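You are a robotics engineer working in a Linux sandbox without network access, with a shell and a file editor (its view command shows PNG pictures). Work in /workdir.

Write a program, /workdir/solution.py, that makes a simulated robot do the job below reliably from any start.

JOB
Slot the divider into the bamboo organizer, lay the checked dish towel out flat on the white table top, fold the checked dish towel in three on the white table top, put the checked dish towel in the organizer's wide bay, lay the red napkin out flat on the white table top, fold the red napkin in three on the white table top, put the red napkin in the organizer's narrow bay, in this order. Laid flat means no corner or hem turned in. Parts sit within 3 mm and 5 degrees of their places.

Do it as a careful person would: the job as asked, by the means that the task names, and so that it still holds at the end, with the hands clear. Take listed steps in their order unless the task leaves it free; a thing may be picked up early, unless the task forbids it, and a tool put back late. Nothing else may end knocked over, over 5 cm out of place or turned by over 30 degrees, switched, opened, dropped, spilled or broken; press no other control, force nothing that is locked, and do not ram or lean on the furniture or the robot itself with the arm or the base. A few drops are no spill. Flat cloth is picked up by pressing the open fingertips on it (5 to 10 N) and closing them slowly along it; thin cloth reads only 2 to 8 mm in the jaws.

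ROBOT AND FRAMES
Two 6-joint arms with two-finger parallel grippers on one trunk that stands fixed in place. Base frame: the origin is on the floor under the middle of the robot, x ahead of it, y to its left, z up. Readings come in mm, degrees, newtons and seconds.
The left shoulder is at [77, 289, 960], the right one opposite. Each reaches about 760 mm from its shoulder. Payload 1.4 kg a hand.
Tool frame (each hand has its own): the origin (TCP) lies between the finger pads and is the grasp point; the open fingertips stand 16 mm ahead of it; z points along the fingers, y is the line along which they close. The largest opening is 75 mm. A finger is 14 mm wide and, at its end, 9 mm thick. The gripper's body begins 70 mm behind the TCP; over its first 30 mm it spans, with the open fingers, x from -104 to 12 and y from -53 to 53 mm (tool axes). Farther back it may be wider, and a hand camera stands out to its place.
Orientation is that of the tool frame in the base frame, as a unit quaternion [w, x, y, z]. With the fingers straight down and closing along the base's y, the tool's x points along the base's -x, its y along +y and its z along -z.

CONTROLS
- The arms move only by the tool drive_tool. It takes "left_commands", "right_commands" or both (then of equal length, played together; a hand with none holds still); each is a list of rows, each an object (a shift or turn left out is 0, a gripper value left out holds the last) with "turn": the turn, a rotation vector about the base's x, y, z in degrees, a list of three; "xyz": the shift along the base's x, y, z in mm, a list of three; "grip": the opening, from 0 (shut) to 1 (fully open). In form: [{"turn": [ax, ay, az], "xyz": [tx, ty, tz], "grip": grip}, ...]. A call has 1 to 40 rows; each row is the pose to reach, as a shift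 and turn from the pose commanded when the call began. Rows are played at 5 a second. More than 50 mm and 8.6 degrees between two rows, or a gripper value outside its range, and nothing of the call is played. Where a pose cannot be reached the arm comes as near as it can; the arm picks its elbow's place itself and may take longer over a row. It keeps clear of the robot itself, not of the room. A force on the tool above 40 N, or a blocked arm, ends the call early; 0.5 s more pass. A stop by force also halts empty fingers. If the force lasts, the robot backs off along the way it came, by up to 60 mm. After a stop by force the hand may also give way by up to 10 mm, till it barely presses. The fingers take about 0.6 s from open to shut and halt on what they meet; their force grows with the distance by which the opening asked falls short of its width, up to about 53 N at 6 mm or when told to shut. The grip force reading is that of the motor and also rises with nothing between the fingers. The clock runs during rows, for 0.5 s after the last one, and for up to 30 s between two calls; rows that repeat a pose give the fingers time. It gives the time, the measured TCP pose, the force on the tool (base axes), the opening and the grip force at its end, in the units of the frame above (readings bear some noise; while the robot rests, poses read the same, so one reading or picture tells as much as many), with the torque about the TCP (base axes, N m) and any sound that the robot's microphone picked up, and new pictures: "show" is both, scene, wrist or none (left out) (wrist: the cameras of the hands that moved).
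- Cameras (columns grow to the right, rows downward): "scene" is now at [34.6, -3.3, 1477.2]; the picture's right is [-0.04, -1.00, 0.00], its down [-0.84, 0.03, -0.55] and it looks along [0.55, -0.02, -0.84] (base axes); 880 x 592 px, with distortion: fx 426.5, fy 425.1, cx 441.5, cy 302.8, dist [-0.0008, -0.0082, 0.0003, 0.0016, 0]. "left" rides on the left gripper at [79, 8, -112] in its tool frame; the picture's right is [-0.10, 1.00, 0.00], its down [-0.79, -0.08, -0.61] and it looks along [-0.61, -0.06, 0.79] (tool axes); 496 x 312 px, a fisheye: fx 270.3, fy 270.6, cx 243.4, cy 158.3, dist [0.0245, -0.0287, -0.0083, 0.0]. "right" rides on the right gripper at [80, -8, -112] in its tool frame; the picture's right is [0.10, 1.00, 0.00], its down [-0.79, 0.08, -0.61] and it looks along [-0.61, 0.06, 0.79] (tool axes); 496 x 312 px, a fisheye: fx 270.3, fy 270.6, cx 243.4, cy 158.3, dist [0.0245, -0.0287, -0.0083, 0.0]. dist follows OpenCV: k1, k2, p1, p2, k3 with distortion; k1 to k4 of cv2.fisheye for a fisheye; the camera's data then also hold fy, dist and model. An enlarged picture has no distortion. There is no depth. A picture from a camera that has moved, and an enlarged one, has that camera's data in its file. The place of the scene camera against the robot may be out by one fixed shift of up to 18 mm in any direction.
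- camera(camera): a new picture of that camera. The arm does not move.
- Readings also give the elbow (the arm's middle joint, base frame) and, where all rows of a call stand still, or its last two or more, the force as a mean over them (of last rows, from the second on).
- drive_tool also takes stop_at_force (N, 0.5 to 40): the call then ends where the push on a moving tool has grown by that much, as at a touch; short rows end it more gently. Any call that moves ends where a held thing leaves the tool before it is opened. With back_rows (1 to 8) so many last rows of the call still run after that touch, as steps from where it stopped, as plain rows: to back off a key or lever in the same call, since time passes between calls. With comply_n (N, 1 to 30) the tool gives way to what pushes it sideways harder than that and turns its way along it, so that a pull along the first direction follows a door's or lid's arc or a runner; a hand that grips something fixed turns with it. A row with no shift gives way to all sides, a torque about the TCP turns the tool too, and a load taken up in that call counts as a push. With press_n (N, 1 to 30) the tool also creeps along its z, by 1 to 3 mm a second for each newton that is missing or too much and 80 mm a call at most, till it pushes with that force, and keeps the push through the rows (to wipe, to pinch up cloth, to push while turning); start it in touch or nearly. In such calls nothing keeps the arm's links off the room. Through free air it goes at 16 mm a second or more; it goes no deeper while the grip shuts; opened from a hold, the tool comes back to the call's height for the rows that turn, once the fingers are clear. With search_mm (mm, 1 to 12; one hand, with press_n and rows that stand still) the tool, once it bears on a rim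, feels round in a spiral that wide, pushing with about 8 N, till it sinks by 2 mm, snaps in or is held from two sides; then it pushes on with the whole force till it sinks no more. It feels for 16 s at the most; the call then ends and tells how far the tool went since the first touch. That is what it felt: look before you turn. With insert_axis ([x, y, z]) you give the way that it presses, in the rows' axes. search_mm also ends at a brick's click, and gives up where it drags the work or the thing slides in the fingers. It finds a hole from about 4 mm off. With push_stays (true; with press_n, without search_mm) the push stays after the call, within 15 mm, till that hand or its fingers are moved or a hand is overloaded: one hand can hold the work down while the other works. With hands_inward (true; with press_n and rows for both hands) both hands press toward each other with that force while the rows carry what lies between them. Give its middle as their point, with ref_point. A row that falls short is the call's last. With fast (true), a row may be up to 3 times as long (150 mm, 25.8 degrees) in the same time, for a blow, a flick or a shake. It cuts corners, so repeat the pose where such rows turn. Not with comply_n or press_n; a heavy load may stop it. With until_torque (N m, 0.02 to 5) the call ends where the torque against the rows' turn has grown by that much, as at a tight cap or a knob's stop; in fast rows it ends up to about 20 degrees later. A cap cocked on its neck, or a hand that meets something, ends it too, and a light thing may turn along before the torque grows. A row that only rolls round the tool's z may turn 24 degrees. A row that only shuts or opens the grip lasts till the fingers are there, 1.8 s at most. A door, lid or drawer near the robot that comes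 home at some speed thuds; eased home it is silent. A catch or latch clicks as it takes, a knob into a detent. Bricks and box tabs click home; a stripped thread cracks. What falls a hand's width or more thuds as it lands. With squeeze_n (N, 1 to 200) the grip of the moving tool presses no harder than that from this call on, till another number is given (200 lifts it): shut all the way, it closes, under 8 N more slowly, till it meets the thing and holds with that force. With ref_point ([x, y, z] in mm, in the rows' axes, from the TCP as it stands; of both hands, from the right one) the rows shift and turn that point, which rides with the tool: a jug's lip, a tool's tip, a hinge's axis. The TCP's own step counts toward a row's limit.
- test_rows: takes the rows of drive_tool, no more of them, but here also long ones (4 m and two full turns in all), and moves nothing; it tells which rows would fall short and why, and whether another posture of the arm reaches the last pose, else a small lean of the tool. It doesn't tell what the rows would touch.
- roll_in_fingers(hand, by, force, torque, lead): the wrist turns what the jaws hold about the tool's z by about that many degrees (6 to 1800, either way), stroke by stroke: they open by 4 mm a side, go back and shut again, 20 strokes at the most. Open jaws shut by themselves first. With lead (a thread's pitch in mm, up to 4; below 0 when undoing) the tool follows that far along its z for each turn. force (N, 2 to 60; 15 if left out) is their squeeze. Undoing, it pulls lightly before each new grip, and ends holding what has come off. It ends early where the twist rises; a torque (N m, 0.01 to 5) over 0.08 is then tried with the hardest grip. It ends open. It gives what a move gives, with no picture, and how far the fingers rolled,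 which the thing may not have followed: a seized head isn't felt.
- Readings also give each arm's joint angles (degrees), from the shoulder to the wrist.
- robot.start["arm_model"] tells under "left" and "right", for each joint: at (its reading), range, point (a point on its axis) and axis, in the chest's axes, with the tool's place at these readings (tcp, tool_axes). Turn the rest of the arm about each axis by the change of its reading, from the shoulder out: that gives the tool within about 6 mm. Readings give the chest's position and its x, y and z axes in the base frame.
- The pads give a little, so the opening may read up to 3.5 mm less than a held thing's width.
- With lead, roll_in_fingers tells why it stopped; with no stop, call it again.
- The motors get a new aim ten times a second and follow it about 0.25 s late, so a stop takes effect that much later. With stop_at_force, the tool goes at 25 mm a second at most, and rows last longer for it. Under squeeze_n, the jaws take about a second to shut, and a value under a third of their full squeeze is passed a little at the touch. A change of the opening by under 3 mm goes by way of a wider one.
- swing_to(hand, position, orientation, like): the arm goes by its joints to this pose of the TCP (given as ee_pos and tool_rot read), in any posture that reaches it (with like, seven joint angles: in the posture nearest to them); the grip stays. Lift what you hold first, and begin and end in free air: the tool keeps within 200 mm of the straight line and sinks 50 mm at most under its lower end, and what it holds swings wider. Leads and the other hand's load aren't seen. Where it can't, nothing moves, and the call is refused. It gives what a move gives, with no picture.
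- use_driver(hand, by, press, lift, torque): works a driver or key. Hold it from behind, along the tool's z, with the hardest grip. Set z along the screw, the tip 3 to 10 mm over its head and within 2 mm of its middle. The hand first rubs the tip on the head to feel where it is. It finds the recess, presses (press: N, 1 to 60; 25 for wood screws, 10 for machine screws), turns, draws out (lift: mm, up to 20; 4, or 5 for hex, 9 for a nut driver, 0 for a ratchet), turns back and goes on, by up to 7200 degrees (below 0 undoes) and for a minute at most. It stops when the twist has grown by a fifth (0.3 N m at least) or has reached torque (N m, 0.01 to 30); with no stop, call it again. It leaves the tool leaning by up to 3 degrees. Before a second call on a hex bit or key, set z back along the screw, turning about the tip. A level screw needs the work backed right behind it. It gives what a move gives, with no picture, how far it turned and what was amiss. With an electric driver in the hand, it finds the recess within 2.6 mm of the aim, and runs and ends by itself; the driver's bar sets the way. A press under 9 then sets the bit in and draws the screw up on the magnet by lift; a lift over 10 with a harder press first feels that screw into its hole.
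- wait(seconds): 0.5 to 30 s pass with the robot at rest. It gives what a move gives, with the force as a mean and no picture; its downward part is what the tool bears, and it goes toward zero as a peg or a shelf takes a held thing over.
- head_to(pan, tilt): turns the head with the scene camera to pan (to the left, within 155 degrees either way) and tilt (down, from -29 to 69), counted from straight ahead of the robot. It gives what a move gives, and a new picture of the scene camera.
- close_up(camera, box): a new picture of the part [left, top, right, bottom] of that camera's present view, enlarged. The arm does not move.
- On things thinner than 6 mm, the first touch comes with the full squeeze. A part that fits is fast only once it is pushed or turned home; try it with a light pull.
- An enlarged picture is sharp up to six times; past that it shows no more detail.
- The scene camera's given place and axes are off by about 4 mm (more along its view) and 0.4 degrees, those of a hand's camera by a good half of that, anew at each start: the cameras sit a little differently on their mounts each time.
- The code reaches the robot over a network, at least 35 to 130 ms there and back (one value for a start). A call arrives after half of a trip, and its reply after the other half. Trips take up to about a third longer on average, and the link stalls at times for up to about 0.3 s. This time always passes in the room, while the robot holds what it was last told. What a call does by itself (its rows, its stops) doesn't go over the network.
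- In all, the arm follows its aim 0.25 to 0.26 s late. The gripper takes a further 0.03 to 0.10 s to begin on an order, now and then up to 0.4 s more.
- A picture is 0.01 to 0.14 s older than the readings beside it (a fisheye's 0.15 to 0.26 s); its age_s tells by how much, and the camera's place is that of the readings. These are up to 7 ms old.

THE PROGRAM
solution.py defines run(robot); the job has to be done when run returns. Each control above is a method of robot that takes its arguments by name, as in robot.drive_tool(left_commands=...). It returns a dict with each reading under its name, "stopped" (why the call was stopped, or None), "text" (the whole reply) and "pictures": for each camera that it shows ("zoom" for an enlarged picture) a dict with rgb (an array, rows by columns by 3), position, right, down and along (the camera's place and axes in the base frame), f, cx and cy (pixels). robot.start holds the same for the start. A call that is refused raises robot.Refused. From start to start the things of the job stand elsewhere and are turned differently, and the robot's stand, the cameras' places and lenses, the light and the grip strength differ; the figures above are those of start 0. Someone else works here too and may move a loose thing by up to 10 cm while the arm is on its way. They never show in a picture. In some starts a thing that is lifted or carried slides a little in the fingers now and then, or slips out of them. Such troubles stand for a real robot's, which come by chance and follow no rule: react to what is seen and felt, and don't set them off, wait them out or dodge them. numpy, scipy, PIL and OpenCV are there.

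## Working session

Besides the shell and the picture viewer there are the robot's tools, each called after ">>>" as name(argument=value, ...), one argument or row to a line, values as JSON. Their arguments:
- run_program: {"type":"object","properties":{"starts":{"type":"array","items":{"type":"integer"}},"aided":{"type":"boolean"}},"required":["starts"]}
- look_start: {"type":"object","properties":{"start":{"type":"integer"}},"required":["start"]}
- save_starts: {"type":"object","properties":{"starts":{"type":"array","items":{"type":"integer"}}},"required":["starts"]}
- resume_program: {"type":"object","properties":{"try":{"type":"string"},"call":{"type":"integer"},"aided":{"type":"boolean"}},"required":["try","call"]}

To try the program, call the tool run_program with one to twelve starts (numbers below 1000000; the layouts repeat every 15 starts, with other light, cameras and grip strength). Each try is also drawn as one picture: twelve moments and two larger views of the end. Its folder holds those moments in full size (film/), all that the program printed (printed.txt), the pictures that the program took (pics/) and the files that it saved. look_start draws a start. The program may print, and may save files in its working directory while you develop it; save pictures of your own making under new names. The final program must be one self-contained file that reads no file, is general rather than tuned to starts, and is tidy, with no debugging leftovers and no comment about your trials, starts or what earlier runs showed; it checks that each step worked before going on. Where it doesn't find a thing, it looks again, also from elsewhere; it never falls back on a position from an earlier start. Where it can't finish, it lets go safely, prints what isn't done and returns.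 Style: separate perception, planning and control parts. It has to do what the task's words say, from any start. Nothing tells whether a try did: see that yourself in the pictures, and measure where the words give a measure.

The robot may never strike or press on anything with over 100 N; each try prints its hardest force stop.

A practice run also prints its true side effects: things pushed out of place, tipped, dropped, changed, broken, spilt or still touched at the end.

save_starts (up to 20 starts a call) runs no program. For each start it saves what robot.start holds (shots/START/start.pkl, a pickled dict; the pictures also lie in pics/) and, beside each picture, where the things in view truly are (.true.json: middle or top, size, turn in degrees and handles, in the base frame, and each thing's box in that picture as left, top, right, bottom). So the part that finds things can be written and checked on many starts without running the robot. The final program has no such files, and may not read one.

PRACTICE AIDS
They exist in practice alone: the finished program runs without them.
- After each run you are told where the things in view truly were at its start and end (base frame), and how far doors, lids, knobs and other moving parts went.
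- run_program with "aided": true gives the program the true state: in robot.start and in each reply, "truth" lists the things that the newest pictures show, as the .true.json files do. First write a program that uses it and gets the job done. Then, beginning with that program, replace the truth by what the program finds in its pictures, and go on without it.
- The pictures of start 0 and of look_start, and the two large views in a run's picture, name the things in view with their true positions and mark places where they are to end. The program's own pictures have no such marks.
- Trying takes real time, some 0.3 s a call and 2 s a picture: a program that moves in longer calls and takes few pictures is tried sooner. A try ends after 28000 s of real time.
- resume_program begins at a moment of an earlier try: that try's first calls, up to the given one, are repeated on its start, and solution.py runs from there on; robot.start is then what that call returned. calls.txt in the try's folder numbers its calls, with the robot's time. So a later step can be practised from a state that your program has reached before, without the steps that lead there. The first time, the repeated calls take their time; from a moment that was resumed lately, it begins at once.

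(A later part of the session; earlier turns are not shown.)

```bash
cd /workdir; cat src/c_plan.py
```

```text
# ---------------------------------------------------------------------------------------------
# Planning
# ---------------------------------------------------------------------------------------------

JOINT_MARGIN, MOST_FACING = 10.0, 125.0
SLIDE_INSET, STRETCH, HEEL, TRAIL = 15.5, 4.5, 5.0, 8.0
PLEAT_WIDTH, PLEAT_INSET, FOLD_LEAN, TAUT = 56.0, 13.0, 28.0, 2.0
OVERHANG = 18.0
WAITING = np.array([330.0, -480.0])
HOVER = 22.0
PARKED = {hand: Pose(np.array([250.0, 400.0 * side, 1005.0]), pointing(25 * side, 5)) for hand, side in SIDE.items()}


def leant_apart(ways, gap=22.0):
    """The waypoints with each hand leant to its own side just as far as the arms need to pass each other."""
    def leant(poses, lean):
        return {hand: pose.turned([1, 0, 0], -SIDE[hand] * lean) for hand, pose in poses.items()}

    if len(ways) < 2:
        return ways
    steps = [dict(zip(ways, poses)) for poses in zip(*ways.values())]
    leans = [next((lean for lean in range(0, 24, 3) if arm_gap(
        {hand: within_reach(hand, pose) for hand, pose in leant(poses, lean).items()}) > gap), 24) for poses in steps]
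    steps = [leant(poses, lean) for poses, lean in zip(steps, ndimage.maximum_filter1d(leans, 3))]
    return {hand: [poses[hand] for poses in steps] for hand in ways}


def exits(poses):
    """Ways up from these poses and out to the hands' own sides, the plainest first."""
    for rise, aside in product((80.0, 35.0), (0.0, 90.0)):
        ways = {}
        for hand, pose in poses.items():
            top = pose.shifted(UP * rise)
            out = at_height(heading(azimuth(hand, pose.tip) + 90 * SIDE[hand]), 0.3) * aside
            ways[hand] = [top, top.shifted(out)]
        yield leant_apart(ways)


def ways_down(goals):
    """Ways to come down on these poses from above, the plainest first."""
    return ({hand: ways[hand][::-1] + [goal] for hand, goal in goals.items()} for ways in exits(goals))


def ways_out(poses):
    """Ways from these poses to the parked ones, the plainest first."""
    high = all(pose.tip[2] > PARKED[hand].tip[2] - 100 for hand, pose in poses.items())
    return ({hand: ways[hand] + [PARKED[hand]] for hand in poses}
            for ways in [{hand: [pose, pose] for hand, pose in poses.items()}] * high + list(exits(poses)))


def clearance(pose, opening, obstacles):
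    return min([box.distance(hand_points(pose, opening)).min() for box in obstacles], default=99.0)


def lowered(pose, level, obstacles):
    """The pose brought down to just over the table, or over what stands on it there."""
    while pose.tip[2] > level + 25 and clearance(pose.shifted(-5 * UP), 30, obstacles) > 12:
        pose = pose.shifted(-5 * UP)
    return pose


def home_sheet(cloth, organizer, rest, front):
    """Where a cloth is to lie flat: beside the organizer, between the table's front edge and the divider's rest."""
    near = np.clip(rest.corners()[:, 0].min() - 18 - cloth.width, front + 8, front + 25 + (TOWEL.width - cloth.width) / 2)
    middle = organizer.corners()[:, 1].max() + 41 + TOWEL.length / 2 + (TOWEL.length - cloth.length) / 4
    return Sheet(np.array([near + cloth.width / 2, middle]), 0.0, cloth.width, cloth.length)


def slide_way(hand, places, level, obstacles):
    """The hand's poses with its fingertips at these places, for as far as it can follow them."""
    def fits(pose):
        return (joint_room(hand, pose) >= JOINT_MARGIN and pose.rot[2, 2] < -np.cos(np.radians(37))
                and clearance(pose, 0, obstacles) > 5)

    def pose_at(place, twist):
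        facing = np.clip(azimuth(hand, place) + twist, -MOST_FACING, MOST_FACING)
        pose = within_reach(hand, Pose(at_height(place, level), pointing(facing, 12)), JOINT_MARGIN + 2)
        return pose.shifted(at_height(HEEL * unit(pose.rot[:2, 2]), 0))

    return max((list(takewhile(fits, (pose_at(place, twist) for place in places))) for twist in (0, 45, -45, 90, -90)), key=len)


def side_by_side(ways):
    """The ways brought to one length and leant apart; None where the arms cannot follow them together."""
    count = max(len(way) for way in ways.values())
    ways = leant_apart({hand: way + way[-1:] * (count - len(way)) for hand, way in ways.items()}, 30)
    apart = len(ways) == 1 or all(arm_gap(dict(zip(ways, poses))) > 25 for poses in zip(*ways.values()))
    return ways if apart and all(joint_room(hand, pose) > JOINT_MARGIN / 2 for hand in ways for pose in ways[hand]) else None


def spans(corners):
    return norm(corners[:, None] - corners)


def disorder(corners, goal):
    """How far four corners are from lying spread out at those of the goal."""
    return np.clip(spans(goal) - spans(corners), 0, None).sum() / 2 + 0.4 * norm(corners - goal).sum()


def dragged(corners, shifts, goal):
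    """Where the corners come to lie when some are shifted and draw the others after them."""
    corners, lengths = corners.copy(), spans(goal)
    for _ in range(8):
        for i, shift in shifts.items():
            corners[i] += shift / 8
        for i, j in permutations(range(4), 2):
            if i not in shifts and norm(corners[i] - corners[j]) > lengths[i, j]:
                corners[i] = corners[j] + unit(corners[i] - corners[j]) * lengths[i, j]
    return corners


def plan_slides(sighting, home, level, obstacles, front, tried):
    """Ways on which fingertips draw one or two corners home, those that spread the cloth most first.

    `tried` counts how often each choice of corners has been used in vain.
    """
    outward = [unit(ahead * home.ahead + across * home.across) for ahead, across in Sheet.SIGNS]
    corners = [sighting.corner_toward(heading(bearing(way) + sighting.turned())) for way in outward]
    points, goal, ways = np.array([corner.point for corner in corners]), home.corners(), {}
    for hand, i in product(SIDE, range(4)):
        start = sighting.inset(corners[i].point, -corners[i].outward, SLIDE_INSET)
        end = goal[i] + np.sqrt(2) * (STRETCH - SLIDE_INSET) * outward[i]
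        if start[0] > front + 8:
            ways[hand, i] = slide_way(hand, np.linspace(start, end, 11), level, obstacles)

    def worth(keys):
        shifts = {i: (goal[i] - points[i]) * (len(ways[hand, i]) - 1) / 10 for hand, i in keys}
        doubt = sum(max(corners[i].flaw - 1.2, 0) * min(norm(shift), 100) / 2 for i, shift in shifts.items())
        strain = np.mean([norm(ways[key][0].tip - FOOT[key[0]]) for key in keys]) / 150
        return (4 * len(keys) - disorder(dragged(points, shifts, goal), goal) - doubt - strain
                - 15 * tried[frozenset(shifts)])

    singles = [key for key in ways if ways[key]]
    pairs = [(a, b) for a, b in combinations(singles, 2) if a[0] != b[0] and norm(points[a[1]] - points[b[1]]) > 100]
    for keys in sorted([(key,) for key in singles] + pairs, key=worth, reverse=True):
        yield frozenset(i for _, i in keys), side_by_side({key[0]: ways[key] for key in keys})


def plan_edge_hang(sighting, home, level, obstacles, front):
    """Ways on which fingertips push most of the cloth over the table's edge and draw it home again, or None."""
    sheet, ways, behind, inside = sighting.sheet, {}, 60.0, 24.0
    for hand, side in SIDE.items():
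        start = sighting.inset(sheet.point(sheet.depth / 2 - behind, side * sheet.span / 2), -side * sheet.across, inside)
        back = home.point(home.depth / 2 - behind + TRAIL, side * (home.span / 2 - inside + 2))
        out = [front + 24, home.centre[1] + side * (min(sheet.span, home.span) / 2 - inside + 2)]
        places = np.vstack([np.linspace(start, out, 7), np.linspace(out, back, 7)[1:]])
        ways[hand] = slide_way(hand, places, level, obstacles)
        if len(ways[hand]) < len(places):
            return None
    return side_by_side(ways)


def plan_quarter_turn(sighting, home, level, obstacles):
    """Ways on which fingertips near two opposite corners swing the cloth round till its left hem is the near one, or None."""
    sheet, ways, shares = sighting.sheet, {}, np.linspace(0, 1, 9)
    drift = home.point(-5, -40) - sheet.centre
    for hand, side in SIDE.items():
        spoke = sheet.point(side * 0.36 * sheet.depth, side * 0.36 * sheet.span) - sheet.centre
        places = [sheet.centre + share * drift + norm(spoke) * heading(bearing(spoke) + share * (94 - sheet.yaw))
                  for share in shares]
        ways[hand] = slide_way(hand, places, level, obstacles)
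        if len(ways[hand]) < len(places):
            return None
    return side_by_side(ways)


@dataclass
class Pinch:
    """Open fingertips come down on both sides of `spot` and close across the bearing `yaw`."""
    spot: np.ndarray
    yaw: float
    pitch: float
    cost: float = 0.0

    def pose(self, height, roll=0.0):
        return Pose(at_height(self.spot, height), pointing(self.yaw, self.pitch, roll))


def pinch_options(hand, spot, facing, level, obstacles, slant=30.0):
    """The ways in which a hand that faces about this bearing can pinch at a spot, the easiest first."""
    options = []
    for skew, pitch in product(np.arange(-slant, slant + 1, 15.0), np.arange(2.0, 38.5, 6.0)):
        pinch = Pinch(np.asarray(spot, float), facing + skew, pitch)
        pose = pinch.pose(level)
        if min(joint_room(hand, pose), joint_room(hand, pinch.pose(level + 25))) < JOINT_MARGIN or stand_room(pose) < 4:
            continue
        room = clearance(pose, PLEAT_WIDTH, obstacles)
        if room > 3:
            pinch.cost = (skew / 15) ** 2 + ((pitch - 28) / 25) ** 2 + max(12 - room, 0) / 12
            options.append(pinch)
    return sorted(options, key=lambda pinch: pinch.cost)


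def plan_crease_holds(sighting, level, obstacles):
    """Pairs of pinches at both ends of the crease a third of the way in from the cloth's left hem, the easiest first."""
    sheet, share, pairs = sighting.sheet, sighting.cloth.crease / sighting.cloth.length, []
    near_right, far_right, far_left, near_left = sighting.own_corners()
    spots = [sighting.inset(left + share * (right - left), inward * sheet.ahead, PLEAT_INSET) + 3 * sheet.ahead
             for left, right, inward in ((near_left, near_right, 1), (far_left, far_right, -1))]
    for order in permutations(spots):
        options = [[(pinch, arm_balls(hand, pinch.pose(level + 10))) for pinch in pinch_options(hand, spot, sheet.yaw, level, obstacles)]
                   for hand, spot in zip(SIDE, order)]
        for (left, left_balls), (right, right_balls) in product(*options):
            gap = gap_between(left_balls, right_balls)
            if gap > 14:
                pairs.append((left.cost + right.cost + (max(34 - gap, 0) / 11) ** 2, {"left": left, "right": right}))
    return [pinches for _, pinches in sorted(pairs, key=lambda pair: pair[0])]


def fold_arc(cloth):
    """Places (to the left, up, lean) through which the held crease rises till the flap hangs free and goes over onto the right hem.

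    The rise draws the right hem some way after it, which keeps the end of the arc within reach.
    """
    height = cloth.crease - PLEAT_DEPTH + 12
    fold = -18 - 0.085 * height
    fold -= D.get('more', 0) * cloth.checked  # dev
    rise = [(0.0, 30.0, 6.0), (10.0, height, 14.0)]
    over = [(fold, height, 18.0), (fold - 0.5 * height, 0.87 * height, 22.0),
            (fold - 0.87 * (height - 8), 0.5 * height, 26.0), (fold - height + 8, 13.0, FOLD_LEAN)]
    return rise, over


def carrying(pinches, sheet, places, level, gap):
    """The hands' ways with the cloth taut between them, through places counted from the pinches.

    The hands lean to the right by up to the given angle, as far as their reach and the `gap` between the arms allow.
    """
    def fitness(hand, poses):
        return 5 * min(joint_room(hand, poses[hand]), JOINT_MARGIN) + (min(gap(poses), 26) if hand == "left" else 0)

    middle = np.mean([pinch.spot for pinch in pinches.values()], axis=0)
    ways = {hand: [] for hand in pinches}
    for aside, up, most in places:
        poses = {hand: pinch.pose(level + up).shifted(at_height(aside * sheet.across + TAUT * unit(pinch.spot - middle), 0))
                 for hand, pinch in pinches.items()}
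        for hand in ("right", "left"):
            choice = [{**poses, hand: poses[hand].turned(at_height(sheet.ahead, 0), lean)} for lean in np.arange(most, -30.0, -3.0)]
            poses = max(choice, key=lambda leant: fitness(hand, leant))
            ways[hand].append(poses[hand])
    return ways


def plan_overhang(sighting, level, obstacles, front):
    """The way on which the right fingertips square the folded strip and draw its end out over the table's edge, or None."""
    sheet, behind = sighting.sheet, 55.0
    start = sighting.inset(sheet.point(-sheet.depth / 2, 0), sheet.ahead, 0) + behind * sheet.ahead
    end = [front - OVERHANG - TRAIL + behind, sheet.centre[1]]
    way = slide_way("right", np.linspace(start, end, 3), level, obstacles)
    if len(way) < 3:
        return None
    return {"right": [Pose(pose.tip, way[0].turned(UP, -sheet.yaw * i / 2).rot) for i, pose in enumerate(way)]}


def scooping(edge):
    """Poses and openings by which the near finger dips below the table's edge, comes up under the strip and clamps it."""
    poses, widths = [], []
    for ahead, up, width, roll in ((-33, 45, 75, 25), (-33, -19, 75, 25), (-10, -21, 75, 31), (-8, -7, 55, 31),
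                                   (-5, 6, 30, 31), (0, 10, 12, 31), (4, 11, 0, 31)):
        rot = pointing(90, 0, -roll)
        poses.append(Pose(edge + [ahead, 0, up] - rot[:, 1] * width / 2, rot))
        widths.append(width)
    return poses, widths


def stowing_ways(edge, cloth, hanging, bay, level):
    """Lift the strip by its end, let it down before the table, draw it in over the bay's near wall and wipe the held end flat.

    `hanging` is the strip's length from the fingertips on. Its layers spring apart as it hangs; the wall shuts them again.
    """
    def holding(point, yaw, least_roll):
        choice = [Pose(point, pointing(yaw + across, 0, -roll)) for across in (90, 82, 74) for roll in np.arange(least_roll, 60.0, 2.0)]
        return max(choice, key=lambda pose: min(joint_room("right", pose), JOINT_MARGIN))

    def in_line(ahead, height, least_roll=0):
        return holding(at_height(bay.point(ahead, 0), level + height), bay.yaw, least_roll)

    wall, end = -bay.depth / 2, hanging - cloth.width / 2
    before = min(wall - 30, (edge[:2] - bay.centre)[0] - 42)
    rising = [holding(edge + [ahead, 0, height], 0, 31) for ahead, height in ((10, 0.3 * hanging), (60, hanging + 20))]
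    crossing = [holding(edge + [50, -30, hanging + 75], 0, 31), in_line(wall - 20, hanging + 75, 24)]
    laying = [in_line(before + 10, hanging + 50), in_line(before, hanging), in_line(before, 120), in_line(wall - 40, 98, -20),
              in_line(wall + 60, 92, -20), in_line(end - 70, 55, -10), in_line(end - 20, 30), in_line(end, 20)]
    wiping = [in_line(min(end + 35, -wall - 36), height) for height in (26, 90)]
    return rising, crossing, laying, wiping


def plan_nudge(sighting, bay, shift, level):
    """The way on which the right fingertips draw a strip that lies in its bay by this shift, or None."""
    height = DIVIDER_SIZE[2] + ORGANIZER_FLOOR
    walls = [Box.standing(bay.point(ahead * bay.depth, across * bay.span), level, bay.yaw, np.array([bay.depth, bay.span, height]))
             for ahead, across in ((1, 0), (-1, 0), (0, 1), (0, -1))]
    for lead in np.arange(85.0, 0.0, -15.0):
        start = bay.point((sighting.sheet.centre - bay.centre) @ bay.ahead + lead * unit(shift) @ bay.ahead, 0)
        way = slide_way("right", np.linspace(start, start + shift + TRAIL / 2 * unit(shift), 3), level + 8, walls)
        if len(way) == 3:
            return {"right": way}
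    return None


@dataclass
class DividerGrasp:
    """The open hand at the divider's top edge, the shut hand, and the divider as it then stands."""
    open_pose: Pose
    shut_pose: Pose
    divider: Box


def plan_divider_grasp(divider):
    """Grip the top edge near its middle; where the arm must lean across the divider, this tips toward the hand."""
    along = at_height(heading(wrap(divider.yaw - 50, 180) + 50), 0)
    away, yaw = np.cross(along, UP), bearing(along)
    leans = [turn(-along, lean) for lean in range(0, 58, 2)]
    best = np.inf, None
    for pitch, offset in product((28.0, 20.0), (0.0, 12.0, 24.0)):
        rot, top = pointing(yaw, pitch), divider.point([0, 0, DIVIDER_SIZE[2] / 2]) - along * offset
        hinge = top - away * REST_SIZE[1] / 2 - UP * (DIVIDER_SIZE[2] + REST_FLOOR)
        opened = [Pose(top - lean @ (13 * UP + 10 * (lean @ away)[2] * away), lean @ rot) for lean in leans]
        shut = [Pose(hinge + lean @ (top - 23 * UP - hinge), lean @ rot) for lean in leans]
        first, second = (next((i for i, pose in enumerate(poses) if joint_room("right", pose) > 5), np.inf)
                         for poses in (opened, shut))
        if first + second + offset / 10 < best[0]:
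            tipped = Box(hinge + leans[second] @ (divider.centre - hinge), leans[second] @ turn(UP, yaw), DIVIDER_SIZE)
            best = first + second + offset / 10, DividerGrasp(opened[first], shut[second], tipped)
    return best[1]


def entering(seat, depth, tilt=4.5):
    """The tilted divider on its slanting way into the slot, with its near, lower corner `depth` under the rim.

    That corner enters between the ribs and meets the near wall before the far end comes down.
    """
    corner, gap = DIVIDER_SIZE * [-0.5, 0, -0.5], 3.2 - min(depth, 28) / 3.6
    return seat.moved([gap + ORGANIZER_WALL - ORGANIZER_SIZE[0] / 2, 0, corner[2] + RIM - depth], pitch=-tilt).moved(-corner)


class Carried:
    """A box in a hand."""

    def __init__(self, pose, box):
        self.offset, self.rot, self.size = (box.centre - pose.tip) @ pose.rot, pose.rot.T @ box.rot, box.size

    def box(self, pose):
        return Box(pose.tip + pose.rot @ self.offset, pose.rot @ self.rot, self.size)

    def pose(self, box):
        rot = box.rot @ self.rot.T
        return Pose(box.centre - rot @ self.offset, rot)
```

```bash
cd /workdir; cat src/d_ctl.py src/e_look.py src/e_retry.py
```

```text
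# ---------------------------------------------------------------------------------------------
# Control
# ---------------------------------------------------------------------------------------------

FAST, CARRY, SLOW = 210.0, 120.0, 40.0
PRESS_GIVE = 1.8
PLANNED_GAP, LEAST_GAP, GUARD = 11.0, 2.0, 6.0
ROWS_PER_SECOND, ROWS_PER_CALL, ROW_TURN = 5.0, 40, 7.5
DOWN_SPEEDS, OUT_SPEEDS = [FAST, CARRY, CARRY], [CARRY, FAST, FAST]


class Arms:
    """Both arms, moved in true poses and kept clear of each other."""

    def __init__(self, robot):
        self.robot = robot
        self.state = dict(robot.start)
        self.settled = True
        self.errors = {hand: ArmErrors(hand) for hand in SIDE}

    def call(self, control, **arguments):
        try:
            reply = getattr(self.robot, control)(**arguments)
        except self.robot.Refused as refusal:
            raise Setback(f"{control} was refused: {refusal}") from refusal
        self.state.update(reply)
        self.settled = control == "wait" or (self.settled and control not in ("drive_tool", "swing_to"))
        return reply

    def reading(self, hand):
        w, x, y, z = self.state[hand + "_tool_rot"]
        rot = Rotation.from_quat([x, y, z, w]).as_matrix()
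        return Pose(np.array(self.state[hand + "_ee_pos"]) + FINGER_REACH * rot[:, 2], rot)

    def pose(self, hand):
        return self.errors[hand].correct(self.reading(hand))

    def force(self, hand):
        return np.array(self.state[hand + "_wrist_force"], float)

    def opening(self, hand):
        return self.state[hand + "_opening"]

    def hand_picture(self, hand):
        """A picture from the hand's camera, taken once the hand is at rest."""
        if not self.settled:
            self.call("wait", seconds=0.8)
        data = self.call("camera", camera=hand)["pictures"][hand]
        return Picture(data).remount(self.reading(hand), self.pose(hand), self.errors[hand].camera)

    def aim(self, hand, pose):
        """The reading at which the hand truly stands at the pose, leant if reaching needs it."""
        return within_reach(hand, self.errors[hand].correct(pose, -1), 4.0)

    def play(self, rows, grips=None, heed_slips=True, **options):
        """Drive through read poses, one a row; gives why it stopped early, or None.

        `grips` gives a hand one opening (mm), or one for each row.
        """
        count, first, origins = len(next(iter(rows.values()))), 0, None
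        while first < count:
            origins, last, commands = origins or {hand: self.reading(hand) for hand in rows}, first + ROWS_PER_CALL, {}
            for hand, poses in rows.items():
                lines = [{"xyz": (pose.tcp - origins[hand].tcp).tolist(),
                          "turn": turn_between(origins[hand].rot, pose.rot).tolist()} for pose in poses[first:last]]
                if grips and hand in grips:
                    for line, width in zip(lines, np.broadcast_to(grips[hand], count)[first:]):
                        line["grip"] = min(float(width / FULL_OPENING), 1.0)
                commands[hand + "_commands"] = lines
            reply = self.call("drive_tool", **commands, **options)
            if reply["stopped"] and (heed_slips or "left the tool" not in reply["stopped"]):
                return reply["stopped"]
            short = re.search(r"(?:as far as the arm can:|stopped in) row (\d+)", reply["text"])
            first = first + int(short.group(1)) if short else min(last, count)
            origins = None if short else {hand: poses[first - 1] for hand, poses in rows.items()}
        return None

    def readings(self):
        return {hand: self.reading(hand) for hand in SIDE}

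    def corrected(self, readings):
        return {hand: self.errors[hand].correct(pose) for hand, pose in readings.items()}

    def route(self, ways, speed, start=None):
        """Rows through the waypoints, at these speeds (mm/s) for the legs, eased in and out."""
        track, clock = [start or self.readings()], [0.0]
        here = self.corrected(track[0])
        legs = len(next(iter(ways.values())))
        for leg, leg_speed in enumerate(np.broadcast_to(speed, legs)):
            goal = {hand: ways[hand][leg] for hand in ways}
            parts = 1 + int(max(max(norm(goal[h].tip - here[h].tip) / 25, norm(turn_between(here[h].rot, goal[h].rot)) / 8)
                                for h in ways))
            for part in range(1, parts + 1):
                last, step = track[-1], {h: self.aim(h, here[h].toward(goal[h], part / parts)) for h in ways}
                clock.append(clock[-1] + 1e-3 + max(
                    max(norm(step[h].tcp - last[h].tcp) * ROWS_PER_SECOND / leg_speed,
                        norm(turn_between(last[h].rot, step[h].rot)) / ROW_TURN) for h in ways))
                track.append(step)
            here = goal
        count, paces = 0, np.zeros(0)
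        while paces.sum() < clock[-1]:
            count += 1
            paces = np.minimum(1.0, 0.45 * np.minimum(np.arange(count) + 1, count - np.arange(count)))
        marks = np.interp(np.cumsum(paces) * clock[-1] / paces.sum(), clock, np.arange(len(clock)))
        firsts = np.minimum(marks.astype(int), len(track) - 2)
        return {h: [track[i][h].toward(track[i + 1][h], mark - i) for i, mark in zip(firsts, marks)] for h in ways}

    def gap(self, readings):
        """How near the arms come to each other, truly or by the robot's own, more wary reckoning."""
        return min(arm_gap(self.corrected(readings)), arm_gap(readings) - GUARD)

    def gap_at(self, poses):
        return self.gap({hand: self.errors[hand].correct(pose, -1) for hand, pose in poses.items()})

    def passable(self, rows, start, gap=LEAST_GAP):
        """Whether the arms keep this far apart and within their joints' ranges on these rows."""
        least_gap = min(gap, self.gap(start) - 5)
        least_room = min(-4.0, *(joint_room(hand, start[hand]) - 3 for hand in rows))
        return all(self.gap({**start, **row}) > least_gap
                   and all(joint_room(hand, pose) > least_room for hand, pose in row.items())
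                   for row in (dict(zip(rows, poses)) for poses in zip(*rows.values())))

    def after(self, start, ways, speed, gap):
        """The readings at the end of these ways; None where the arms cannot pass along them."""
        rows = self.route(ways, speed, start)
        return {**start, **{hand: poses[-1] for hand, poses in rows.items()}} if self.passable(rows, start, gap) else None

    def find_moves(self, start, choice, poses, speed, gap=PLANNED_GAP):
        """Passable ways out of `choice(poses)`, for the hands together or else in turn, and the readings after them."""
        for groups in [[list(poses)]] + [[[hand], [OTHER[hand]]] for hand in poses if len(poses) > 1]:
            moves, now = [], start
            for group in groups:
                trials = ((ways, self.after(now, ways, speed, gap)) for ways in choice({hand: poses[hand] for hand in group}))
                ways, now = next((trial for trial in trials if trial[1]), (None, None))
                if not now:
                    break
                moves.append(ways)
            else:
                return moves, now
        return None, None

    def can_follow(self, ways):
        """Whether the hands can come down on these ways, follow them and draw back again."""
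        if not ways:
            return False
        now = self.find_moves(self.readings(), ways_down, {h: way[0].shifted(UP * HOVER) for h, way in ways.items()}, DOWN_SPEEDS)[1]
        now = now and self.after(now, {hand: way + [way[-1].shifted(UP * HOVER)] for hand, way in ways.items()}, CARRY, PLANNED_GAP)
        return bool(now and self.find_moves(now, ways_out, self.corrected({h: now[h] for h in ways}), OUT_SPEEDS)[1])

    def move(self, ways, speed=FAST, grips=None, hold=0, **options):
        """Move hands through lists of true poses; a Setback if they cannot pass or do not arrive."""
        rows = {hand: poses + poses[-1:] * hold for hand, poses in self.route(ways, speed).items()}
        if not self.passable(rows, self.readings()):
            raise Setback("the arms cannot pass along their ways")
        stopped = self.play(rows, grips, **options)
        if stopped and "left the tool" in stopped:
            raise Setback("the held thing slipped out")
        if stopped:
            raise Setback(stopped)
        if max(norm(self.reading(hand).tip - rows[hand][-1].tip) for hand in rows) > 50:
            raise Setback("a hand did not arrive")

    def shift(self, shifts, speed=SLOW, **options):
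        self.move({hand: [self.pose(hand).shifted(shift)] for hand, shift in shifts.items()}, speed, **options)

    def stand(self, hands, rows, grips=None, **options):
        return self.play({hand: [self.reading(hand)] * rows for hand in hands}, grips, **options)

    def get_there(self, choice, poses, speed, **options):
        moves = next(filter(None, (self.find_moves(self.readings(), choice, poses, speed, gap)[0]
                                   for gap in (2 * PLANNED_GAP, PLANNED_GAP, LEAST_GAP + 2))), None)
        if not moves:
            raise Setback("the arms find no way past each other")
        for ways in moves:
            self.move(ways, speed, **options)

    def hover(self, goals, opening):
        """Come down from above to just over these poses."""
        self.get_there(ways_down, {hand: goal.shifted(UP * HOVER) for hand, goal in goals.items()}, DOWN_SPEEDS,
                       grips=dict.fromkeys(goals, opening), hold=1)

    def park(self):
        """Rise and draw back out of the scene camera's view; where no way is found, the arms swing back by their joints."""
        def away():
            return {hand: self.pose(hand) for hand in SIDE if norm(self.pose(hand).tip - PARKED[hand].tip) > 40}

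        with suppress(Setback):
            if away():
                self.get_there(ways_out, away(), OUT_SPEEDS, heed_slips=False,
                               grips={hand: max(self.opening(hand), 20) for hand in SIDE})
        for hand in list(away()) * 2:
            with suppress(Setback):
                if hand in away():
                    self.swing_back(hand)
        if away():
            raise Setback("the arms cannot draw back")
        for errors in self.errors.values():
            errors.trim[:] = 0

    def swing_back(self, hand):
        log('swing back', hand)  # dev
        with suppress(Setback):
            self.play({hand: [self.reading(hand).shifted(UP * height) for height in range(15, 121, 15)]}, heed_slips=False)
        goal = self.aim(hand, PARKED[hand])
        x, y, z, w = Rotation.from_matrix(goal.rot).as_quat()
        self.call("swing_to", hand=hand, position=goal.tcp.tolist(), orientation=[w, x, y, z],
                  like=list(self.robot.start[hand + "_joint angles"]))

    def touch_down(self, hands, press):
        """Let the fingertips sink till they bear on what is below them with about `press` newtons."""
        for _ in range(12):
            before = {hand: self.reading(hand).tip[2] for hand in hands}
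            self.press({hand: [self.reading(hand)] * 4 for hand in hands}, press)
            if all(before[h] - self.reading(h).tip[2] < 2 or self.force(h)[2] > max(0.8 * press, 5) for h in hands):
                return
        raise Setback("the fingers meet nothing below them")

    def press(self, rows, press, grips=None):
        """Play rows while the fingertips keep pressing down."""
        stopped = self.play(rows, grips, heed_slips=False, press_n=press, insert_axis=[0, 0, -1])
        if stopped:
            raise Setback(stopped)

    def slide(self, ways, press, speed=80.0):
        """Draw the fingertips, which rest at the ways' beginnings, along them with a light push."""
        offsets = {hand: self.pose(hand).tip - way[0].tip for hand, way in ways.items()}
        rows = self.route({hand: [pose.shifted(offsets[hand]) for pose in way[1:]] for hand, way in ways.items()}, speed)
        self.press({hand: poses + poses[-1:] * 2 for hand, poses in rows.items()}, press)
        self.shift({hand: UP * 18 for hand in ways}, 60)

    def work_through(self, hand, poses, widths, rows=4):
        """Move a hand through these poses with an opening for each, in so many rows from one to the next."""
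        shares = np.arange(1, rows + 1) / rows
        steps = [self.aim(hand, start.toward(end, share)) for start, end in zip(poses, poses[1:]) for share in shares]
        grips = [start + (end - start) * share for start, end in zip(widths, widths[1:]) for share in shares]
        stopped = self.play({hand: steps + steps[-1:] * 3}, {hand: grips + grips[-1:] * 3}, heed_slips=False)
        if stopped:
            raise Setback(stopped)

    def work_fingers(self, hands, widths, press):
        """Take the pressing fingers through these openings, with a slight creep that keeps the joints from sticking."""
        rows = {hand: [self.reading(hand).shifted(0.3 * row * at_height(self.reading(hand).rot[:2, 1], 0))
                       for row in range(len(widths))] for hand in hands}
        self.press(rows, press, dict.fromkeys(hands, widths))

    def gather(self, hands, press):
        """Shut the open fingertips slowly along the cloth that they press on, and lift a little."""
        self.work_fingers(hands, PLEAT_WIDTH * np.array([0.8, 0.6, 0.4, 0.2, 0, 0]), press)
        self.play(self.route({hand: [self.pose(hand).shifted(UP * 12)] for hand in hands}, 30))

    def smooth_out(self, hands, press=6.0):
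        """Let go by undoing the pinch, which presses the gathered cloth flat again."""
        self.touch_down(hands, press)
        self.work_fingers(hands, PLEAT_WIDTH * np.array([0.2, 0.4, 0.6, 0.8, 1, 1, 1]), press)
        self.shift({hand: UP * 25 for hand in hands}, 60)


# ---------------------------------------------------------------------------------------------
# Looking about
# ---------------------------------------------------------------------------------------------

class Station:
    """The robot at its table: it looks, and keeps what it has found."""
    GAZES = ((0.0, 56.0), (-25.0, 54.0), (25.0, 54.0), (0.0, 44.0))

    def __init__(self, robot):
        self.arms = Arms(robot)
        self.gaze = self.scene = self.organizer = self.rest = self.front = self.slot = None
        self.level, self.camera_shift = TABLE_HEIGHT, np.zeros(3)

    @property
    def obstacles(self):
        return [box for box in (self.organizer, self.rest) if box]

    def scene_picture(self, data):
        return Picture({**data, "position": data["position"] - self.camera_shift})

    def overview(self):
        self.scene = self.scene_picture(self.arms.call("camera", camera="scene")["pictures"]["scene"])
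        return self.scene

    def close_up(self, points, margin=10):
        pixels, size = self.scene.project(np.array(points, float)), np.array(self.scene.rgb.shape[1::-1])
        box = np.r_[np.clip(pixels.min(0) - margin, 0, size - 20), np.clip(pixels.max(0) + margin, 20, size)]
        return self.scene_picture(self.arms.call("close_up", camera="scene", box=[int(v) for v in box])["pictures"]["zoom"])

    def whole_view(self):
        return TopView(self.scene, (200, -650), (950, 600), self.level, 3.0)

    def look_for(self, find, *what):
        """Find a thing in a new picture; where it is not found, look again with the head turned."""
        for gaze in self.GAZES:
            if gaze != self.gaze:
                self.arms.call("head_to", pan=gaze[0], tilt=gaze[1])
                self.gaze = gaze
            self.overview()
            try:
                return find(*what)
            except Setback:
                if gaze == self.GAZES[-1]:
                    raise

    def search(self, find, *what):
        """Take the hands out of the view and look for a thing."""
        self.arms.park()
        return self.look_for(find, *what)

    def fit_organizer(self, x, y, yaw):
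        """The organizer near a guess, the length of its outline that agrees, and the picture of it."""
        picture = self.close_up(Box.standing([x, y], self.level, yaw, ORGANIZER_SIZE + 20).corners())
        values, agreeing = fit_boxes(picture, lambda v: [Box.standing(v[:2], v[3], v[2], ORGANIZER_SIZE)],
                                     [x, y, yaw, self.level], [20, 20, 5, 0.01 if self.organizer else 15], 30)
        log('organizer', values[:2] - D['off'][:2], values[2], agreeing)  # dev
        return Box.standing(values[:2], values[3], values[2], ORGANIZER_SIZE), agreeing, picture

    def find_organizer(self):
        """Fit the organizer where it last stood, else wherever a wooden patch of its size shows."""
        guesses = [[*box.centre[:2], box.yaw] for box in [self.organizer] if box]
        for centre, sides, yaw in wood_patches(self.whole_view(), self.scene.origin, 45):
            if norm(sides - ORGANIZER_SIZE[:2] - 20) < 70:
                guesses.append([*centre, wrap(yaw, 90)])
        for guess in guesses:
            box, agreeing, picture = self.fit_organizer(*guess)
            if agreeing > 600:
                self.organizer, self.level = box, box.foot
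                return picture
        raise Setback("the organizer is not in view")

    def organizer_stays(self):
        """Whether the organizer still stands where it did; an arm may hide part of it."""
        self.overview()
        box, agreeing, _ = self.fit_organizer(*self.organizer.centre[:2], self.organizer.yaw)
        return agreeing > 300 and norm(box.corners() - self.organizer.corners()).max() < 4

    def follow_organizer(self):
        """Keep track of the organizer while an arm hides part of it; tells whether it is seen well enough."""
        self.overview()
        box, agreeing, _ = self.fit_organizer(*self.organizer.centre[:2], self.organizer.yaw)
        shift = norm(box.corners() - self.organizer.corners()).max()
        if agreeing > 550 and shift > 1.5:
            self.organizer = box
        return agreeing > 550 or (agreeing > 300 and shift < 4)

    def survey(self):
        """Find the organizer, the side of its slot and the table's front edge."""
        picture = self.find_organizer()
        self.slot = slot_side(picture, self.organizer)
        self.front = front_edge(self.whole_view())

    def recentre(self):
        """Put the error that both arms seem to share down to the place of the scene camera."""
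        poses = {hand: Pose(np.array([430.0, 80 * side, self.level]), pointing(-30 * side, 10)) for hand, side in SIDE.items()}
        shift = np.mean([pose.tip - poses[hand].tip for hand, pose in self.arms.corrected(poses).items()], axis=0)
        for errors in self.arms.errors.values():
            errors.shift_arm(-shift)
        self.organizer.centre = self.organizer.centre - shift
        self.camera_shift, self.level, self.front = self.camera_shift + shift, self.level - shift[2], self.front - shift[0]
        D['off'] = D['off'] - shift; log('recentre', shift, D['off'])  # dev

    def loose_wood(self):
        return wood_patches(self.whole_view(), self.scene.origin, 6, self.organizer)

    def find_divider(self):
        """The divider where it stands, in its rest or in the organizer."""
        for centre, sides, yaw in self.loose_wood():
            if 200 < sides[0] < 360 and 25 < sides[1] < 110:
                guess = [*centre, yaw, 0]
                picture = self.close_up(divider_in_rest(guess, self.level)[0].corners(), 20)
                values, agreeing = fit_boxes(picture, lambda v: divider_in_rest(v, self.level), guess, [20, 20, 5, 20], 25)
                if agreeing > 380:
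                    divider, self.rest = divider_in_rest(values, self.level)
                    return divider
        picture = self.find_organizer()
        guesses = [self.seat().moved([0, aside, abs(pitch) / 7.5 * RIM / 2], pitch) for aside in (-10, 0, 10) for pitch in (-7.5, 0, 7.5)]
        guesses += [self.slantwise()] + standing_places(picture, self.organizer)
        divider, agreeing = max((fit_divider(picture, guess, 8) for guess in guesses), key=lambda fit: fit[1])
        log('in organizer', self.seat().offset(divider), divider.yaw, agreeing)  # dev
        if agreeing < 280:
            raise Setback("the divider is not in view")
        return divider

    def find_rest(self):
        """Note where the empty rest stands, if it shows."""
        for centre, sides, yaw in self.loose_wood():
            if norm(sides - REST_SIZE[:2] - 12) < 30:
                picture = self.close_up(Box.standing(centre, self.level, yaw, REST_SIZE + 30).corners())
                values, agreeing = fit_boxes(picture, lambda v: [Box.standing(v[:2], self.level, v[2], REST_SIZE)],
                                             [*centre, yaw], [10, 10, 5], 15)
                if agreeing > 150:
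                    self.rest = Box.standing(values[:2], self.level, values[2], REST_SIZE)

    def measure_divider(self, guess, gate):
        self.overview()
        return fit_divider(self.close_up(guess.corners(), 15 + gate // 2), guess, gate)

    def measure_held_divider(self, guess):
        hand_picture = self.arms.hand_picture("right")
        self.overview()
        return fit_held_divider(hand_picture, self.close_up(guess.corners(), 25), guess, self.organizer)

    def seat(self):
        """The divider as it stands in the slot."""
        height = ORGANIZER_FLOOR + (DIVIDER_SIZE[2] - ORGANIZER_SIZE[2]) / 2
        return Box(self.organizer.point([0, self.slot * SLOT_OFFSET, height]), self.organizer.rot, DIVIDER_SIZE)

    def slantwise(self):
        """The divider as it stands free on the organizer's floor, from corner to corner."""
        return self.seat().moved([0, -self.slot * SLOT_OFFSET, 0], yaw=40)

    def check_seated(self):
        """A Setback unless the divider's outline fits the slot better than with an end left on the rim."""
        self.find_organizer()
        seat = self.seat()
        picture = self.close_up(seat.corners(), 25)
        seen, agreeing = fit_divider(picture, seat, 8)
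        raised = max(fit_divider(picture, seat.moved(UP * RIM / 2, pitch), 8)[1] for pitch in (-7.5, 7.5))
        log('seated', seat.offset(seen), agreeing, raised)  # dev
        if agreeing < max(200, raised) or abs(seat.offset(seen)[1]) > 2.5:
            raise Setback("the divider is not seen in the slot")

    def bay(self, cloth):
        """The floor of the bay that the cloth belongs in."""
        side = -self.slot if cloth.wide_bay else self.slot
        wall = side * (ORGANIZER_SIZE[1] / 2 - ORGANIZER_WALL)
        divider = self.slot * SLOT_OFFSET + side * DIVIDER_SIZE[1] / 2
        return Sheet(self.organizer.point([0, (wall + divider) / 2, 0])[:2], self.organizer.yaw,
                     ORGANIZER_SIZE[0] - 2 * ORGANIZER_WALL, abs(wall - divider))

    def home(self, cloth):
        return home_sheet(cloth, self.organizer, self.rest, self.front)

    def find_cloth(self, cloth, height=1.0):
        """The cloth's outline, taken to lie this high over the table."""
        view = TopView(self.scene, (200, -650), (950, 600), self.level + height, 3.0)
        lines = view.outlines(view.cloth_mask(cloth), 1500)
        if not lines:
            raise Setback(f"the {cloth.name} is not in view")
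        points = np.vstack([line for line in lines if norm(line.mean(0) - lines[0].mean(0)) < cloth.length])
        low, high = points.min(0) - 35, points.max(0) + 35
        picture = self.close_up([[x, y, self.level + height] for x in (low[0], high[0]) for y in (low[1], high[1])], 0)
        self.picture = picture  # dev
        view = TopView(picture, low, high, self.level + height)
        lines = view.outlines(view.cloth_mask(cloth), 1500)
        if not lines:
            raise Setback(f"the {cloth.name} is not clear in the picture")
        return Sighting(cloth, view, lines[0])

    def free_spot(self, wish):
        """The bare place on the table nearest to `wish`."""
        view = self.whole_view()
        bare = view.seen & (np.abs(view.warm) < 0.2) & (view.light > -0.7)
        places = view.points[view.morph(view.morph(bare, cv2.MORPH_CLOSE, 3), cv2.MORPH_ERODE, 36)][:, :2]
        if not len(places):
            raise Setback("there is no bare place on the table")
        return places[np.argmin(norm(places - wish))]


def let_go(station):
    """Lower whatever the hands hold to just over what lies below, open them and draw back."""
    arms = station.arms
    holding = [hand for hand in SIDE if 0.45 < arms.opening(hand) < 15]
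    if holding:
        with suppress(Setback):
            arms.move({hand: [lowered(arms.pose(hand), station.level, station.obstacles)] for hand in holding}, 80)
        arms.stand(holding, 3, dict.fromkeys(holding, 30), heed_slips=False)
    arms.park()


def retry(station, count, step, *arguments):
    """Try a step up to `count` times, letting go in between."""
    for _ in range(count - 1):
        try:
            return step(station, *arguments)
        except Setback:
            let_go(station)
    return step(station, *arguments)
```

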